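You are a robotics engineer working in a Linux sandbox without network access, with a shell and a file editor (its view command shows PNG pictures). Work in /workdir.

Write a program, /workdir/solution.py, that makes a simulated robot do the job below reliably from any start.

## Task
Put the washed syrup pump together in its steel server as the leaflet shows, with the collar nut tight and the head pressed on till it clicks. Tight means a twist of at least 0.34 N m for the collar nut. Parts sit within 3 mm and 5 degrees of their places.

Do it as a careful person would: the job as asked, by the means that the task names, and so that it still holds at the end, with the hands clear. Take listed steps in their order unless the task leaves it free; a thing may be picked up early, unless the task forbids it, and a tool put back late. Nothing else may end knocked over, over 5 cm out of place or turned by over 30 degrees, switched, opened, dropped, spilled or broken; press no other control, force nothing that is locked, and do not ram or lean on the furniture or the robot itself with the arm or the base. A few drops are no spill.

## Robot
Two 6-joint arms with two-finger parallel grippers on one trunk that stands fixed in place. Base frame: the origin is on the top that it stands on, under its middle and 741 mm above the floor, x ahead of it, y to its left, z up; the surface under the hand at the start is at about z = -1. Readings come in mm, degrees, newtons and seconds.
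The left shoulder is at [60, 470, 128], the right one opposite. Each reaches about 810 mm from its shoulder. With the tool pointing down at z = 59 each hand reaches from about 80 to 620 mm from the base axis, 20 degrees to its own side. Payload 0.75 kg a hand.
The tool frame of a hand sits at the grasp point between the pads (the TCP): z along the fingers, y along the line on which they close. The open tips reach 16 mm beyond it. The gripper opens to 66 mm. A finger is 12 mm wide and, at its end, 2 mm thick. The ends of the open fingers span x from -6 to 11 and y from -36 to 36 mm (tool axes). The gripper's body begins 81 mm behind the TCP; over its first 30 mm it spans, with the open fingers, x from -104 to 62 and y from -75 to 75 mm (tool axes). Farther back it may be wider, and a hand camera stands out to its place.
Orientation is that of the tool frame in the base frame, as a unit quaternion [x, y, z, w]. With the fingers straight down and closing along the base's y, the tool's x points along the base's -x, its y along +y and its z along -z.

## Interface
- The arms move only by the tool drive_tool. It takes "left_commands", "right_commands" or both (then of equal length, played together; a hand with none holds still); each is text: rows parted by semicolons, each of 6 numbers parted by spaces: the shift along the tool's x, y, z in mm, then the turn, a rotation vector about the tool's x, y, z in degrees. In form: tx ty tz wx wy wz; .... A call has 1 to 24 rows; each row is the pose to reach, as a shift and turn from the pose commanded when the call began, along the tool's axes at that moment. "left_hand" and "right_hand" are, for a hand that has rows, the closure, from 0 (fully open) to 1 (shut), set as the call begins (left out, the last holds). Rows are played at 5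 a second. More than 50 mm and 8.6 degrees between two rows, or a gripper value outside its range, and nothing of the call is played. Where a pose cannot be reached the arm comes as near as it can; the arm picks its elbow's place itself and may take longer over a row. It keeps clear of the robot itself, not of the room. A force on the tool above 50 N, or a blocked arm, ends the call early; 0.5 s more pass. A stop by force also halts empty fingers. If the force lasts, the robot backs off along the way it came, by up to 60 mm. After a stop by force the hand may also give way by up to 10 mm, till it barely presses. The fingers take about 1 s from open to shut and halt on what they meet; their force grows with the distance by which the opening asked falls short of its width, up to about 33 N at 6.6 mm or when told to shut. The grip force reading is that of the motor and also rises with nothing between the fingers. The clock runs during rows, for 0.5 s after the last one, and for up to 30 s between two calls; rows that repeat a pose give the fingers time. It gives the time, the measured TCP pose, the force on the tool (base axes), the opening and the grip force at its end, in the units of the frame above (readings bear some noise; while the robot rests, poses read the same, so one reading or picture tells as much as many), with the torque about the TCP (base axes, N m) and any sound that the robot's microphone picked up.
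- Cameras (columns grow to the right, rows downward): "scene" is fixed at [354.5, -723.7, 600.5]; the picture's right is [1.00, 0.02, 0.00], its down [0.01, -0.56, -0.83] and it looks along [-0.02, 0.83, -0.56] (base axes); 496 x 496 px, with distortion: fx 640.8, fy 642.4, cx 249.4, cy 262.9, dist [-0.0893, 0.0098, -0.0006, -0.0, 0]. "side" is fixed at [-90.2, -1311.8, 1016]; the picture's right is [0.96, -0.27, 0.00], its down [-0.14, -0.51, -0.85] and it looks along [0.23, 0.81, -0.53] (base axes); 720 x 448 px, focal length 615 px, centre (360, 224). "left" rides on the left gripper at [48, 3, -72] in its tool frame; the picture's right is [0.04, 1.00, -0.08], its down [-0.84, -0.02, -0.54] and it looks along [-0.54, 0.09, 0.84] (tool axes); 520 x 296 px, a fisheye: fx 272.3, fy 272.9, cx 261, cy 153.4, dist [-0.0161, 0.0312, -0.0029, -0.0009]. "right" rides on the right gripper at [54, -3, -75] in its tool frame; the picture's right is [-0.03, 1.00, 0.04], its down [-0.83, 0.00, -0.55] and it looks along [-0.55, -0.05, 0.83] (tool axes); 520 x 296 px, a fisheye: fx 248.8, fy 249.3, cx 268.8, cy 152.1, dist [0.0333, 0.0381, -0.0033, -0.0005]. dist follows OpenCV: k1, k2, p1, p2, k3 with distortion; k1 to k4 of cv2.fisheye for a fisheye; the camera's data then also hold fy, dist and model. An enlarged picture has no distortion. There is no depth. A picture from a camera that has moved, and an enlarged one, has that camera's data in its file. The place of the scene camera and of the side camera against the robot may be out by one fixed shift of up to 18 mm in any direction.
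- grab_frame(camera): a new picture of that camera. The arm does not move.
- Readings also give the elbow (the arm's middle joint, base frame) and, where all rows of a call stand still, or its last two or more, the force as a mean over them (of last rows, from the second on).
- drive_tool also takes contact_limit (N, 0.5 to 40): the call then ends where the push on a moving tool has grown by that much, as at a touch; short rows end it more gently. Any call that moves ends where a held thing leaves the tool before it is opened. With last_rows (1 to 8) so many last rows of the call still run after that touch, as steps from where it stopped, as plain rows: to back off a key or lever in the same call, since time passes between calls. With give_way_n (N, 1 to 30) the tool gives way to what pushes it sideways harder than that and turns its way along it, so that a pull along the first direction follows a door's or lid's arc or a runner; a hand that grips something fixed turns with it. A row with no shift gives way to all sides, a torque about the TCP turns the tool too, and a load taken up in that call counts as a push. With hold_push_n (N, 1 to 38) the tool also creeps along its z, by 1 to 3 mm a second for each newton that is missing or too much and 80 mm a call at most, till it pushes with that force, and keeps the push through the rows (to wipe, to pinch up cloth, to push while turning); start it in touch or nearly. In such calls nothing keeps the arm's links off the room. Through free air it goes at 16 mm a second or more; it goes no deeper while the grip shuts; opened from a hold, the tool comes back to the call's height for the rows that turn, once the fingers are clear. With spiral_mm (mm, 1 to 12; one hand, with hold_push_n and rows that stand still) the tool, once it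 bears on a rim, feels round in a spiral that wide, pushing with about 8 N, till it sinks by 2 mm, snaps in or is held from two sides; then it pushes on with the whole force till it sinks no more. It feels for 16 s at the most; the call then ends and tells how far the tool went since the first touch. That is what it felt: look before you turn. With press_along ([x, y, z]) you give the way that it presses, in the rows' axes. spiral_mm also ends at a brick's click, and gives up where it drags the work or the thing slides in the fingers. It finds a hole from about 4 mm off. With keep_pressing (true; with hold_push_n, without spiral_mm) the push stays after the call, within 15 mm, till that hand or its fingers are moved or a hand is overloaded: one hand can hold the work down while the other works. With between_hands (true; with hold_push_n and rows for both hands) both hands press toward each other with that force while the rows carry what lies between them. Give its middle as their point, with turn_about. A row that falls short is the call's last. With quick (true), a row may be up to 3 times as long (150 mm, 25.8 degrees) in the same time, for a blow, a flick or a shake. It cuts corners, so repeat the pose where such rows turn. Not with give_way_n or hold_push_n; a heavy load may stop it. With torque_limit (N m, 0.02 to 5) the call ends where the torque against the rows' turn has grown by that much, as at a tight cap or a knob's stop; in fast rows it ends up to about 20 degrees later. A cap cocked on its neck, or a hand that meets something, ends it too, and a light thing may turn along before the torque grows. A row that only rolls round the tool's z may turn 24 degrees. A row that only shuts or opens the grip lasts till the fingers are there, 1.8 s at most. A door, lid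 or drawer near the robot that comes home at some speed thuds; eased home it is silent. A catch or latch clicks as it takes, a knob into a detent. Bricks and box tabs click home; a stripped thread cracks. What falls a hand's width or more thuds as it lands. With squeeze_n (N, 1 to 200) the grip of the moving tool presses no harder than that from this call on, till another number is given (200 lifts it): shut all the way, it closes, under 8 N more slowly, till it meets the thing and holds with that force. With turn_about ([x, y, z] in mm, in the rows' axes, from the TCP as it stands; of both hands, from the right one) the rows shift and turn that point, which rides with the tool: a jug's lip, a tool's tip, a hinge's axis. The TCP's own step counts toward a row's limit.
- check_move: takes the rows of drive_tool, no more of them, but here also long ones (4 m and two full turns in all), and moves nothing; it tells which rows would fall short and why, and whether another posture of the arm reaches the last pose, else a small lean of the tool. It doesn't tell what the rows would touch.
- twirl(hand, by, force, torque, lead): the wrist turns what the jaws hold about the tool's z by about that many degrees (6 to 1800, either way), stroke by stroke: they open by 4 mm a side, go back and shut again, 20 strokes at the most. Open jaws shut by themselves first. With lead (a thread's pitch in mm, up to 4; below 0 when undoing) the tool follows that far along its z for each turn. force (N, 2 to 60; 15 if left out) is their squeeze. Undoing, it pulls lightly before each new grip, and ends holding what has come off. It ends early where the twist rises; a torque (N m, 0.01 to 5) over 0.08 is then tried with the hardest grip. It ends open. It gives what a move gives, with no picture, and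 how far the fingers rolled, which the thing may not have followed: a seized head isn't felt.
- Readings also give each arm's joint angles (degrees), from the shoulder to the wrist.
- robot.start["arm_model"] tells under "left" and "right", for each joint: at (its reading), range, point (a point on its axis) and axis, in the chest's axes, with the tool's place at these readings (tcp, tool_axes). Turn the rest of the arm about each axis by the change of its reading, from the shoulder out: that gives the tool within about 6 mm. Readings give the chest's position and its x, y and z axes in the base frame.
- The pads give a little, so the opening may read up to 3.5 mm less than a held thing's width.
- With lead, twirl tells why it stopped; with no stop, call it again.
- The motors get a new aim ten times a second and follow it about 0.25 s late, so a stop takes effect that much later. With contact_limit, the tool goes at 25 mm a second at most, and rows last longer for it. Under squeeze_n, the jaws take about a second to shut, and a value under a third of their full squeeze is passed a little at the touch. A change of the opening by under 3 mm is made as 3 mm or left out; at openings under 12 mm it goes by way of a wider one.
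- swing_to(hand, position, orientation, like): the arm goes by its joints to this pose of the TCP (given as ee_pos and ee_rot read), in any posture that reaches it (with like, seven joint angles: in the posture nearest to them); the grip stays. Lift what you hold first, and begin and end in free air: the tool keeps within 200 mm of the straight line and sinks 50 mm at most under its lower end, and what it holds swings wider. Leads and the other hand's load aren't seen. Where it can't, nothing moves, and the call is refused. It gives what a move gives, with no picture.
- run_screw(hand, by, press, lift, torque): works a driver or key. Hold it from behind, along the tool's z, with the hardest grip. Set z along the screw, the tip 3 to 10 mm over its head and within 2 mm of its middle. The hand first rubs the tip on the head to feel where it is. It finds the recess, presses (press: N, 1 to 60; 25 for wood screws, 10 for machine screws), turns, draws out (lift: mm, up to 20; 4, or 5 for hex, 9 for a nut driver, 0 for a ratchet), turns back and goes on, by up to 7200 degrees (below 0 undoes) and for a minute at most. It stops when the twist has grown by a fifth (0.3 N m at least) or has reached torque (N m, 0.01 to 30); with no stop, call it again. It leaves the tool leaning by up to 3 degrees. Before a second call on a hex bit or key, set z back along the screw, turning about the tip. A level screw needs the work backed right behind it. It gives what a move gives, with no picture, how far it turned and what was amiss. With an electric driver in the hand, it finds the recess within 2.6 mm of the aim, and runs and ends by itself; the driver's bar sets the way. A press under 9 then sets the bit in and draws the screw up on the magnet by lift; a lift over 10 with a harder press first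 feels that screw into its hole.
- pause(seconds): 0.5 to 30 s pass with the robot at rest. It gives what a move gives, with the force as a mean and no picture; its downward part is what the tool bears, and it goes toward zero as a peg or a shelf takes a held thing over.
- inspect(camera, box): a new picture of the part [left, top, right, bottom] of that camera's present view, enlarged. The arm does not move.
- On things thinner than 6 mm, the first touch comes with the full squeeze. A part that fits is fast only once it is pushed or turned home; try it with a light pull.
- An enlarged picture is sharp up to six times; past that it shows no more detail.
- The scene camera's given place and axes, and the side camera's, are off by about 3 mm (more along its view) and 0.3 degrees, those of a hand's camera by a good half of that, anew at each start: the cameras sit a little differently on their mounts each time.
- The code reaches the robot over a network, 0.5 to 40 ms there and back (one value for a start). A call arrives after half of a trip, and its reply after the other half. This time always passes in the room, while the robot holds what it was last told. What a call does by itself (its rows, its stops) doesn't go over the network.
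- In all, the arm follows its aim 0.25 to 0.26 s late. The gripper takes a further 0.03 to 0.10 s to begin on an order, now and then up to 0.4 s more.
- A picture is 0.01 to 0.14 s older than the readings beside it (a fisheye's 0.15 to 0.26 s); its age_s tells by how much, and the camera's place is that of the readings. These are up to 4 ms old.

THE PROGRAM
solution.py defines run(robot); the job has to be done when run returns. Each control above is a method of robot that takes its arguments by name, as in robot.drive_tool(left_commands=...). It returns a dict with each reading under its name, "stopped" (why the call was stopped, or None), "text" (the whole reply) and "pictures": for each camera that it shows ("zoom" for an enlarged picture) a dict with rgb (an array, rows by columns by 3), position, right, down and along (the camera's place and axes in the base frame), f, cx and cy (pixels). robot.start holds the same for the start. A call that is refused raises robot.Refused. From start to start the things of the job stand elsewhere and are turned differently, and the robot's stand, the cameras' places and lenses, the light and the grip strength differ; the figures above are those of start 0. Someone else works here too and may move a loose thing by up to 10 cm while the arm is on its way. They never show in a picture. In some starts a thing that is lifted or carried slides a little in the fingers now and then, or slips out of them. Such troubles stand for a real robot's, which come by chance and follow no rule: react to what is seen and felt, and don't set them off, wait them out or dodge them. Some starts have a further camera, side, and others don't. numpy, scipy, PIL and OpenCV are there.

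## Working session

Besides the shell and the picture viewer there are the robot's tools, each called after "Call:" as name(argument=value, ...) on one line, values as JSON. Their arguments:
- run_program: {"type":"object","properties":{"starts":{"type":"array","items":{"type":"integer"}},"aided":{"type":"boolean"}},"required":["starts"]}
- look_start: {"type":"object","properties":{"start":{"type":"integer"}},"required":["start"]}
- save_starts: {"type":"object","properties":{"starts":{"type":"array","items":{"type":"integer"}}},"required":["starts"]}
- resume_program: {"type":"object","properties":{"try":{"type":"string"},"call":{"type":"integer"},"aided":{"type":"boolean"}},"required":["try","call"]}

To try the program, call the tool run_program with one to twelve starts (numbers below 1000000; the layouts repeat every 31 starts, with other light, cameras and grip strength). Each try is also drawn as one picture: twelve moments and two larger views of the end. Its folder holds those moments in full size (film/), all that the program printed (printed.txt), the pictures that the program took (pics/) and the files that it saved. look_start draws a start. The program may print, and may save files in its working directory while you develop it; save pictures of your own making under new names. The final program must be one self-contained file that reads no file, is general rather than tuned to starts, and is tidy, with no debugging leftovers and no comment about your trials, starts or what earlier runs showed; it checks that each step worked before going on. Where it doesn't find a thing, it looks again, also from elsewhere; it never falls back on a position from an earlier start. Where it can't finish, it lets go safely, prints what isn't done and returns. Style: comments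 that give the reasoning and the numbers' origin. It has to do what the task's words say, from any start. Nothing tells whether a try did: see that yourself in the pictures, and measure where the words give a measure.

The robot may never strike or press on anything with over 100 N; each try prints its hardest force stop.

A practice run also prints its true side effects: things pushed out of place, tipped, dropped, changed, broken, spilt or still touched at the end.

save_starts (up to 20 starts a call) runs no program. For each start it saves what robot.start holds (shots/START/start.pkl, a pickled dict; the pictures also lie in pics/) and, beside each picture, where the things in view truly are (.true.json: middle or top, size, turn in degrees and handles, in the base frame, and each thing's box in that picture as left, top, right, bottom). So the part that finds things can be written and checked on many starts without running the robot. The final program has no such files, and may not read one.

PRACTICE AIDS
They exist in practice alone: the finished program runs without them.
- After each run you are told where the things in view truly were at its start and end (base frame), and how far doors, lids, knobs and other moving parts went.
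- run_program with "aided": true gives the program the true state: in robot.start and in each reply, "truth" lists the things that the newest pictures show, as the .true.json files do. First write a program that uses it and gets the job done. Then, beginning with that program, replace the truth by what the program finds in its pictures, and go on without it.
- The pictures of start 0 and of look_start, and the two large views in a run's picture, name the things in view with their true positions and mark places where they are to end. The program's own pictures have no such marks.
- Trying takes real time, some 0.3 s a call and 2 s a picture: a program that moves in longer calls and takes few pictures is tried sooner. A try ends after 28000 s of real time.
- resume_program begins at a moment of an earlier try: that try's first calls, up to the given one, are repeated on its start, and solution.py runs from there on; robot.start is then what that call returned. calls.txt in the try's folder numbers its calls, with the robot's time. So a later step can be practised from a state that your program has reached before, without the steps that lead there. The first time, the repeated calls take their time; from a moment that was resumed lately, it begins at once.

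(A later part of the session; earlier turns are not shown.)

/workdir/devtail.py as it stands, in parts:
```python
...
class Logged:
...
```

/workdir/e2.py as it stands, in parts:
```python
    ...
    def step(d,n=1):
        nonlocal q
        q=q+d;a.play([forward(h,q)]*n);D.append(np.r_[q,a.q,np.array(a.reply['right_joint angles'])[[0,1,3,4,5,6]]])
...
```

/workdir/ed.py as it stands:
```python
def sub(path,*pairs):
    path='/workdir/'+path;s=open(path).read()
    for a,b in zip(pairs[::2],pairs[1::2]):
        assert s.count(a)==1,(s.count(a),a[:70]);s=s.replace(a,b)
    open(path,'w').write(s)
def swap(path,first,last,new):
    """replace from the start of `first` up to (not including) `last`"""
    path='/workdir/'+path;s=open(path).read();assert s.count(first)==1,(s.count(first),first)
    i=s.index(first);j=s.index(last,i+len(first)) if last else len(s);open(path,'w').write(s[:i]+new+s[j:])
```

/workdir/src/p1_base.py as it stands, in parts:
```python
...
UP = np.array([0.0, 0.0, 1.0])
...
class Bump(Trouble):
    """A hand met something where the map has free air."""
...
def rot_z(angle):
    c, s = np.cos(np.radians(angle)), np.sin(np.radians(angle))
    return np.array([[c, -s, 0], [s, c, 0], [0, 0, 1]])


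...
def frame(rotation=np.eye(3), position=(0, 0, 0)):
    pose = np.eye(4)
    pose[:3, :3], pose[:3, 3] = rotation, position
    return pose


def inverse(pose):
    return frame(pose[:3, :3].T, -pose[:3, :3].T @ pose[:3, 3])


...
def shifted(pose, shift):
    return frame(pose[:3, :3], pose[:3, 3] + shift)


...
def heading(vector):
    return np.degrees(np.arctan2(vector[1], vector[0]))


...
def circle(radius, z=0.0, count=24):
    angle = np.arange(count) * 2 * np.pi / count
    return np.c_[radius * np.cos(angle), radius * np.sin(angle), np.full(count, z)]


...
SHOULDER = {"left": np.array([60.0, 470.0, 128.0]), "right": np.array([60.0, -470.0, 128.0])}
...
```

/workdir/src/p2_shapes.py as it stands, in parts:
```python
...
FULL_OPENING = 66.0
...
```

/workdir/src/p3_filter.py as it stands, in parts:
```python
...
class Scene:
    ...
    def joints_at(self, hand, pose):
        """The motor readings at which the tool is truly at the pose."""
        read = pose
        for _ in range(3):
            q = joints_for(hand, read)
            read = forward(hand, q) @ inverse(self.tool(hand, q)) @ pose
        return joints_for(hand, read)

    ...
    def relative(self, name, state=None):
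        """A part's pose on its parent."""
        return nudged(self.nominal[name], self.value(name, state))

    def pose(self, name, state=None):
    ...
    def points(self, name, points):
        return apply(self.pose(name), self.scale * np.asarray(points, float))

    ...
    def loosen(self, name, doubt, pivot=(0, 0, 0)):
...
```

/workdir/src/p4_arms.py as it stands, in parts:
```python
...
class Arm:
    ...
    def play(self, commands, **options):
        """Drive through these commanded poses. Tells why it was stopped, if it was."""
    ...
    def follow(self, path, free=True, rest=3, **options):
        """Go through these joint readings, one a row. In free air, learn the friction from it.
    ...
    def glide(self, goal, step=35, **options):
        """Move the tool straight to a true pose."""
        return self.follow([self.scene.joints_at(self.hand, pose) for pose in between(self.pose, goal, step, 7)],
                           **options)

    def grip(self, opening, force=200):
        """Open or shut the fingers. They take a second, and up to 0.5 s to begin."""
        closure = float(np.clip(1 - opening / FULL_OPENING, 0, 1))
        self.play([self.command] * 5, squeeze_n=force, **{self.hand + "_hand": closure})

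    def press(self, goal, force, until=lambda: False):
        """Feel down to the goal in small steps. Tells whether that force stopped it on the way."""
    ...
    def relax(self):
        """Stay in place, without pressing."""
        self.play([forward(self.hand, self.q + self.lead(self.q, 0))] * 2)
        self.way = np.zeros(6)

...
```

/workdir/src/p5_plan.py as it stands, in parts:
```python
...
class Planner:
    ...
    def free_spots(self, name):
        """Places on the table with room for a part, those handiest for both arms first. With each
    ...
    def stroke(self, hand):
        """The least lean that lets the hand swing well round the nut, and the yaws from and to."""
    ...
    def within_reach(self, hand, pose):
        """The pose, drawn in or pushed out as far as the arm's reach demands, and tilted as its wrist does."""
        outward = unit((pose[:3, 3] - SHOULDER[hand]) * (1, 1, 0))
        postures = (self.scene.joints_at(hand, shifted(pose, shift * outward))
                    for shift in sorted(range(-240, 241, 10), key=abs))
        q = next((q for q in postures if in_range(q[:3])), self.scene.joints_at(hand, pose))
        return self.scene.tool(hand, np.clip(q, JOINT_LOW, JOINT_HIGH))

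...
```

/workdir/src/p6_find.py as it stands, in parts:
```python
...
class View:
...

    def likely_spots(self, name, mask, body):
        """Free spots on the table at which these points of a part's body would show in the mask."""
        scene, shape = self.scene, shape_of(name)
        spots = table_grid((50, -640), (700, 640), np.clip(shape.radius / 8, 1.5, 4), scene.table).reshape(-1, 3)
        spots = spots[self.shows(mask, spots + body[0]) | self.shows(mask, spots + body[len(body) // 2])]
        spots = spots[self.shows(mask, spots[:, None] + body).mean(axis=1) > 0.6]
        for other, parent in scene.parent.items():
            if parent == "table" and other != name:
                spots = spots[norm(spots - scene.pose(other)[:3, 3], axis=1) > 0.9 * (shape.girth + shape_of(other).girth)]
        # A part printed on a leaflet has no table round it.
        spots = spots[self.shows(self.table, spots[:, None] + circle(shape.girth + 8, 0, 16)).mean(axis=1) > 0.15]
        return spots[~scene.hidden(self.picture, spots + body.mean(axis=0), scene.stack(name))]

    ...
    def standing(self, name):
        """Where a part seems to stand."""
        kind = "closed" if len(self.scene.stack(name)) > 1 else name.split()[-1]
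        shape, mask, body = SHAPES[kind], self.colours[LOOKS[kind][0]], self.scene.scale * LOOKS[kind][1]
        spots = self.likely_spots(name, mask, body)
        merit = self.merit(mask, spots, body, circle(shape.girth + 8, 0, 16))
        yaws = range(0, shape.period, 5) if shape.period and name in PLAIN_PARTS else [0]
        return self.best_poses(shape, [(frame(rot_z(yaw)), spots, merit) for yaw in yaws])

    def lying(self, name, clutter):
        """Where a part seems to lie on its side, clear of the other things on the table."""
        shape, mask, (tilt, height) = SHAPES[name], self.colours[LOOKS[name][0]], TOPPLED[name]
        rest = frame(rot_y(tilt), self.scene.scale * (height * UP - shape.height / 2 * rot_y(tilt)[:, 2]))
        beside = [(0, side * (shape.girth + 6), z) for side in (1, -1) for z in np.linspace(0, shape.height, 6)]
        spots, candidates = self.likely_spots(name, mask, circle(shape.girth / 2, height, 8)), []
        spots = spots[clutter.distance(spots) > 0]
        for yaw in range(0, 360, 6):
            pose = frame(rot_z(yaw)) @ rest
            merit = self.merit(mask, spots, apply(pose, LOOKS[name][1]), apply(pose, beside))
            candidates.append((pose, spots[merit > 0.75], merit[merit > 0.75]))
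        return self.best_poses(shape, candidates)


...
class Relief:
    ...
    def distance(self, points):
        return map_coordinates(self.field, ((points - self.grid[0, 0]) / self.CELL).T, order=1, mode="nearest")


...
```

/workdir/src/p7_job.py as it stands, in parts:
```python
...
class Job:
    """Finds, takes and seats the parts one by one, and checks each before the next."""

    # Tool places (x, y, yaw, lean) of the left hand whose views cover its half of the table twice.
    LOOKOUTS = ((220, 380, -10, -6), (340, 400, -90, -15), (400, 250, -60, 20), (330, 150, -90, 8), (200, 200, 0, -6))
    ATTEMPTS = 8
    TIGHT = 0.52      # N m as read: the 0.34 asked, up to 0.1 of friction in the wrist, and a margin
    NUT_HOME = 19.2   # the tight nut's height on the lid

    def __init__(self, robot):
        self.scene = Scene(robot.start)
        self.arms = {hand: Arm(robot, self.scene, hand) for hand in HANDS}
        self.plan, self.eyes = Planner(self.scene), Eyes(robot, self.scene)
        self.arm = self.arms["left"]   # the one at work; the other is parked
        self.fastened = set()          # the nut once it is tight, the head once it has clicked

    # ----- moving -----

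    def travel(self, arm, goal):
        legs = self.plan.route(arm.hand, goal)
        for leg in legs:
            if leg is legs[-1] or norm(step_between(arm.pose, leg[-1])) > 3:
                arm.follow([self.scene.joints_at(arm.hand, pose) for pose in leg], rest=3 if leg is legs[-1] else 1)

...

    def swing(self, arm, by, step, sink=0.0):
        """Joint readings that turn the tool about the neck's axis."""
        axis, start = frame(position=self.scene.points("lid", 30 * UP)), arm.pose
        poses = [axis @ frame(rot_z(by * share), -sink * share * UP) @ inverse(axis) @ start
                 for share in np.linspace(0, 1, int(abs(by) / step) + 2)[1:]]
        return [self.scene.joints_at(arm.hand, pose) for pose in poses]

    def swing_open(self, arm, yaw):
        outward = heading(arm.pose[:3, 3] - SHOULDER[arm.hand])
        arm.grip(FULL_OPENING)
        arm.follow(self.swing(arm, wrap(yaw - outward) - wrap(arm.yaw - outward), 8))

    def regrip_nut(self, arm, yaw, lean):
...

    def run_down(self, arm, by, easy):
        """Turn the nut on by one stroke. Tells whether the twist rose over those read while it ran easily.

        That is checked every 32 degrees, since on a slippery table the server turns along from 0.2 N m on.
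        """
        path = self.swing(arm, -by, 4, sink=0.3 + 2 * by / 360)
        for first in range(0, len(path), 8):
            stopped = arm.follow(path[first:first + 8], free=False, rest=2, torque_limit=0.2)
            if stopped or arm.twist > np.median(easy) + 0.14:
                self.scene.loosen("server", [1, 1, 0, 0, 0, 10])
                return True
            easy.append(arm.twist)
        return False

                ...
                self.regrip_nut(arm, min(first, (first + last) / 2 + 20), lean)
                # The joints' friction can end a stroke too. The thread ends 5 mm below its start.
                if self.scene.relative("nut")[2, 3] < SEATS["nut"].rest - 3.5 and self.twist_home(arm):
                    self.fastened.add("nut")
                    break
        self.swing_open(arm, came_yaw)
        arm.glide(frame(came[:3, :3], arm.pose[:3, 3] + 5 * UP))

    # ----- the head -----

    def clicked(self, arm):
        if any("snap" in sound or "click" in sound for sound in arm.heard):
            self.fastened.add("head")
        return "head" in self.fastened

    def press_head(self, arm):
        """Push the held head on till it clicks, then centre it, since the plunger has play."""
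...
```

```bash
cd /workdir && python3 - <<'E'
from ed import *
sub('src/p6_find.py','def likely_spots(self, name, mask, body):','def likely_spots(self, name, mask, body, around):',
'spots[:, None] + circle(shape.girth + 8, 0, 16)).mean(axis=1) > 0.15]','spots[:, None] + around).mean(axis=1) > 0.15]',
'''        spots = self.likely_spots(name, mask, body)
        merit = self.merit(mask, spots, body, circle(shape.girth + 8, 0, 16))
''','''        around = circle(shape.girth + 8, 0, 16)
        spots = self.likely_spots(name, mask, body, around)
        merit = self.merit(mask, spots, body, around)
''','''        spots, candidates = self.likely_spots(name, mask, circle(shape.girth / 2, height, 8)), []
        spots = spots[clutter.distance(spots) > 0]
''','''        spots = self.likely_spots(name, mask, circle(shape.girth / 2, height, 8), circle(shape.height / 2 + 8, 0, 16))
        spots, candidates = spots[clutter.distance(spots) > 0], []
''','spots[merit > 0.75], merit[merit > 0.75]','spots[merit > 0.68], merit[merit > 0.68]')
swap('src/p7_job.py','    def swing(self','    def swing_open','''    def swing(self, arm, by, step, sink=(0, 0)):
        """Joint readings that turn the tool about the neck's axis, while it sinks from and to."""
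        axis, start = frame(position=self.scene.points("lid", 30 * UP)), arm.pose
        turns = np.linspace((0, sink[0]), (by, sink[1]), int(abs(by) / step) + 2)[1:]
        return [self.scene.joints_at(arm.hand, axis @ frame(rot_z(angle), -depth * UP) @ inverse(axis) @ start)
                for angle, depth in turns]

''')
swap('src/p7_job.py','    def run_down','    # ----- the head','''    def nut_nearly_home(self):
        return self.scene.relative("nut")[2, 3] < self.NUT_HOME + 2.8

    def run_down(self, arm, by, easy):
        """Turn the nut on by one stroke. Tells whether the twist rose over those read while it ran easily.

        On a slippery table the server would turn along at a twist too small to feel, so near the
        thread's end the hand bears down a little.
        """
        dip = 3.0 * self.nut_nearly_home()
        path = self.swing(arm, -by, 4, (dip, dip + 0.3 + self.PITCH * by / 360))
        for first in range(0, len(path), 8):
            stopped = arm.follow(path[first:first + 8], free=False, rest=2, torque_limit=0.2)
            if stopped or arm.twist > np.median(easy) + 0.14:
                self.scene.loosen("server", [1, 1, 0, 0, 0, 10])
                return True
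            easy.append(arm.twist)
        return False

    def twist_home(self, arm):
        """Wind up the soft wrist step by step, till three readings in a row make it tight.

        Pressing down keeps the server from turning along, so the push grows from step to step.
        """
        top, twists = arm.pose[2, 3], [0, 0, 0]
        arm.press(shifted(arm.pose, -4 * UP), 10)
        axis = arm.command @ inverse(arm.pose) @ frame(position=self.scene.points("lid", 30 * UP))
        while len(twists) < 28 and np.mean(twists[-3:]) < self.TIGHT:
            if top - arm.pose[2, 3] > 7 or len(twists) > 9 and max(twists) < 0.18:
                break   # the pads have slid down, or the nut still runs freely
            push, by = np.clip(3 * len(twists), 13, 29), -1.5 * (twists[-1] < self.TIGHT + 0.02)
            sink = np.clip((push - arm.push) / 4, -1, 2.5)
            arm.play([axis @ frame(rot_z(by), -sink * UP) @ inverse(axis) @ arm.command] * 3)
            twists.append(arm.twist)
        arm.relax()
        self.scene.loosen("server", [1, 1, 0, 0, 0, len(twists) / 1.5])
        return np.mean(twists[-3:]) >= self.TIGHT

    def tighten(self, arm):
        """Run the nut down its thread of about three turns, and twist it tight."""
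        came, came_yaw, easy = arm.pose, arm.yaw, [0.1]
        lean, first, last = self.plan.stroke(arm.hand)
        for _ in range(int(7 * 360 / (first - last))):
            self.regrip_nut(arm, first, lean)
            if self.run_down(arm, first - last, easy):   # the joints' friction can end a stroke too
                self.regrip_nut(arm, min(first, (first + last) / 2 + 20), lean)
                if self.nut_nearly_home() and self.twist_home(arm):
                    self.fastened.add("nut")
                    break
        self.swing_open(arm, came_yaw)
        arm.glide(frame(came[:3, :3], arm.pose[:3, 3] + 5 * UP))

''')
sub('src/p7_job.py','''    NUT_HOME = 19.2   # the tight nut's height on the lid
''','''    NUT_HOME = 19.2   # the tight nut's height on the lid
    PITCH = 2.0       # of its thread
''','''        outward = heading(arm.pose[:3, 3] - SHOULDER[arm.hand])
        arm.grip(FULL_OPENING)
        arm.follow(self.swing''','''        outward = heading(arm.pose[:3, 3] - SHOULDER[arm.hand])
        arm.relax()
        arm.grip(FULL_OPENING)
        arm.follow(self.swing''')
E
cat > e14.py <<'E'
# drop the tall parts once each on the way to the seat
DROP=['cylinder','spring','plunger']
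_bring=Job.bring
def bring(self,name,arm):
    if name in DROP:
        DROP.remove(name)
        spot=next(self.plan.free_spots(name))[0]
        way=(spot-self.scene.pose(name)[:3,3])*(0.7,0.7,0)
        self.travel(arm,self.plan.within_reach(arm.hand,shifted(arm.pose,way+110*UP)))
        o=min(66,arm.opening+8)
        arm.play([shifted(arm.command,np.array([0,8,0])*k) for k in (1,2,3,3,3,3)],**{arm.hand+'_hand':1-o/66})
        arm.grip(0)
        raise Bump('dropped')
    return _bring(self,name,arm)
Job.bring=bring
_run=run
def run(robot): _run(Logged(robot))
E
python3 build.py e14.py && (timeout 500 python3 mock.py 037_start62 037_start65 | tail -4 & timeout 500 python3 mock.py 034_start42 037_start63| tail -4; wait)
```

```text
#2005 None TROUBLE the nut does not sit right
#2297 None TROUBLE the nut does not sit right
FAILED nut the nut does not sit right
037_start65 bad 0 t 77 relays [] ['right [0, 140.0, -40.0]', 'right [0, 140.0, -40.0]', 'right [0, 140.0, -40.0]', 'left [0, 36.0, -144.0]', 'right [0, 140.0, -40.0]', 'right [0, 140.0, -40.0]', 'right [0, 140.0, -40.0]', 'right [0, 140.0, -40.0]', 'right [0, 140.0, -40.0]']
FAILED nut the nut does not sit right
034_start42 bad 0 t 68 relays ['lid', 'lid', 'spr'] ['right [0, 136.0, -44.0]', 'right [0, 136.0, -44.0]', 'right [0, 136.0, -44.0]', 'right [0, 136.0, -44.0]', 'right [0, 136.0, -44.0]', 'right [0, 136.0, -44.0]', 'right [0, 136.0, -44.0]', 'right [0, 148.0, -32.0]', 'right [0, 136.0, -44.0]']
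DONE calls 527 cpu 160 z 88.0 off [0. 0.] tilt 0.0 yaw -0.0
037_start63 bad 0 t 93 relays [] ['right [0, 140.0, -40.0]', 'right [0, 140.0, -40.0]', 'right [0, 140.0, -40.0]', 'left [0, 36.0, -144.0]', 'right [0, 140.0, -40.0]', 'right [0, 140.0, -40.0]', 'right [0, 140.0, -40.0]', 'right [0, 140.0, -40.0]', 'right [0, 140.0, -40.0]']
```

```bash
cd /workdir && ls && wc -l src/*.py && cat mock.py && cat build.py
```

```text
__pycache__
build.py
core.py
devtail.py
dv.py
e1.py
e10.py
e11.py
e12.py
e13.py
e14.py
e2.py
e3.py
e4.py
e5.py
e6.py
e7.py
e8.py
e9.py
ed.py
full.py
geo.pkl
geo0.py
lib0.py
m.png
m0.png
m10.png
m2.png
m3.png
mock.py
mon.sh
mon.txt
mont.py
old_devtail.py
old_p7.py
pics
plot.py
poses.pkl
replay.py
rp.py
runs
sh.py
shots
solution.py
src
src_v1
src_v2
src_v3
src_v4
start0
t1.py
t10.py
t11.py
t12.py
t13.py
t14.py
t15.py
t16.py
t17.py
t18.py
t19.py
t2.py
t20.py
t21.py
t22.py
t23.py
t24.py
t25.py
t26.py
t27.py
t28.py
t29.py
t3.py
t30.py
t31.py
t32.py
t33.py
t34.py
t35.py
t36.py
t37.py
t38.py
t39.py
t4.py
t40.py
t5.py
t6.py
t7.py
t8.py
t9.py
tt.py
tune.py
   308 src/p1_base.py
   232 src/p2_shapes.py
   337 src/p3_filter.py
   177 src/p4_arms.py
   426 src/p5_plan.py
   324 src/p6_find.py
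   642 src/p7_job.py
  2446 total
"""logic-only dry run from a survey checkpoint: ideal arm, fits always succeed"""
import sys,os,time,subprocess,glob
os.makedirs('/tmp/mock',exist_ok=True);os.chdir('/tmp/mock')
exec(''.join(open(f).read() for f in sorted(glob.glob('/workdir/src/p*.py')))+open('/workdir/devtail.py').read())
class Mock:
    class Refused(Exception): pass
    def __init__(s): s.start={};s.turned=0;s.M=0
    def drive_tool(s,**kw):
        job=s.job;sc=job.scene;h='left' if 'left_commands' in kw else 'right';a=job.arms[h]
        rows=np.array([r.split() for r in kw[h+'_commands'].split(';')],float);P=[np.eye(4)]+[frame(turn(r[3:]),r[:3]) for r in rows]
        for p,q in zip(P,P[1:]):
            d=step_between(p,q);assert norm(d[:3])<=50 and norm(d[3:])<=8.6,d
        qc=joints_for(h,a.command@P[-1]);lo,hi=qc-a.lead(qc,1),qc-a.lead(qc,-1)
        q=a.q
        for p in P[1:]:
            qc=joints_for(h,a.command@p);q=np.clip(q,qc-a.lead(qc,1),qc-a.lead(qc,-1))
            if (q<JOINT_LOW-4).any() or (q>JOINT_HIGH+4).any(): dlog('  RANGE',q);s.bad+=1
        r=dict(stopped=None,heard=None)
        for k in HANDS:
            p=forward(k,q if k==h else sc.q[k]);r[k+'_ee_pos']=p[:3,3];r[k+'_ee_rot']=Rotation.from_matrix(p[:3,:3]).as_quat();r[k+'_opening']=sc.opening[k];r[k+'_force']=[0,0,0];r[k+'_moment']=[0,0,0.6*s.M]
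        if h+'_hand' in kw:
            o=66*(1-kw[h+'_hand']);r[h+'_opening']=o if o>0 else grasp_of(s.name).width*sc.scale-1
        if 'torque_limit' in kw:
            s.turned+=abs(turn_of(P[-1])[2])
            if s.turned>900: r['stopped']='torque';sc.nominal['nut'][2,3]=20.3
        if s.name=='lid' and sc.parent['lid']==h and job.entered('lid'):
            deep=sc.points('server',90.6*UP)[2]-(sc.tool(h,q)@sc.relative('lid'))[2,3]
            if deep>0: r[h+'_force']=[0,0,15];r[h+'_ee_pos']=r[h+'_ee_pos']+deep*UP
        if s.name=='plunger' and sc.parent['plunger']==h and job.entered('plunger'):
            deep=sc.points('cylinder',54.4*UP)[2]-(sc.tool(h,q)@sc.relative('plunger'))[2,3]
            if deep>0: r[h+'_force']=[0,0,25];r[h+'_ee_pos']=r[h+'_ee_pos']+deep*UP
        if s.name=='head' and job.entered('head') and job.scene.pose('head')[2,3]<job.plan.head_place()[2]+1: r['heard']='snap'
        if s.name=='head' and sc.parent['head']==h and job.entered('head'):
            deep=job.plan.head_place()[2]-(sc.tool(h,q)@sc.relative('head'))[2,3]
            if deep>0: r[h+'_force']=[0,0,25];r[h+'_ee_pos']=r[h+'_ee_pos']+deep*UP
        return r
    def inspect(s,camera,box): return dict(pictures=dict(zoom=s.job.eyes.lenses[camera].data))
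    def grab_frame(s,camera): return dict(pictures={camera:s.job.eyes.lenses[camera].data})
Logged.put=lambda *a:None
Scene.see=lambda s,p,n,**k:Fit(0.9,100)
Eyes.search=lambda s,v,m:None
overlay=lambda *a:None;save=lambda *a:None;relief_picture=lambda *a:None
for path in sys.argv[1:]:
    open('dev.txt','w');m=Mock();m.bad=0;job=m.job=restore(m,path if path.endswith('pkl') else path+'/ck_lid.pkl');t=time.time()
    job.scene.__dict__.setdefault('pinned',{});job.plan.__dict__.setdefault('failed',[])
    def th(arm,job=job,m=m):
        m.M=1;r=Job.twist_home(job,arm);m.M=0;return r
    job.twist_home=th
    if path=='031_start32': job.scene.put('outlet ball','table',frame(position=(464,64,0)),[0]*6);job.plan.clutter.clear(job.scene)
    _co=Job.close_on
    def co(n,*a,job=job,m=m):
        old,m.name=m.name,n;_co(job,n,*a);m.name=old
    job.close_on=co
    try:
        for n in PARTS[1:]: m.name=n;job.persist(job.install,n)
        job.leave()
    except (Trouble,GiveUp) as e: print('FAILED',n,e)
    print(path,'bad',m.bad,'t',round(time.time()-t),'relays',[l.split()[2][:3] for l in open('dev.txt') if 'set_down' in l],[l.strip().split(' ',2)[2] for l in open('dev.txt') if ' stroke' in l])
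import glob,sys
def core(): return ''.join(open(f).read() for f in sorted(glob.glob('/workdir/src/p*.py')))
open('/workdir/core.py','w').write(core())
if len(sys.argv)>1:
    tail='' if sys.argv[1]=='final' else '\n\n'+open('/workdir/devtail.py').read()+'\n'+open(sys.argv[1]).read()
    open('/workdir/solution.py','w').write(core()+tail)
```

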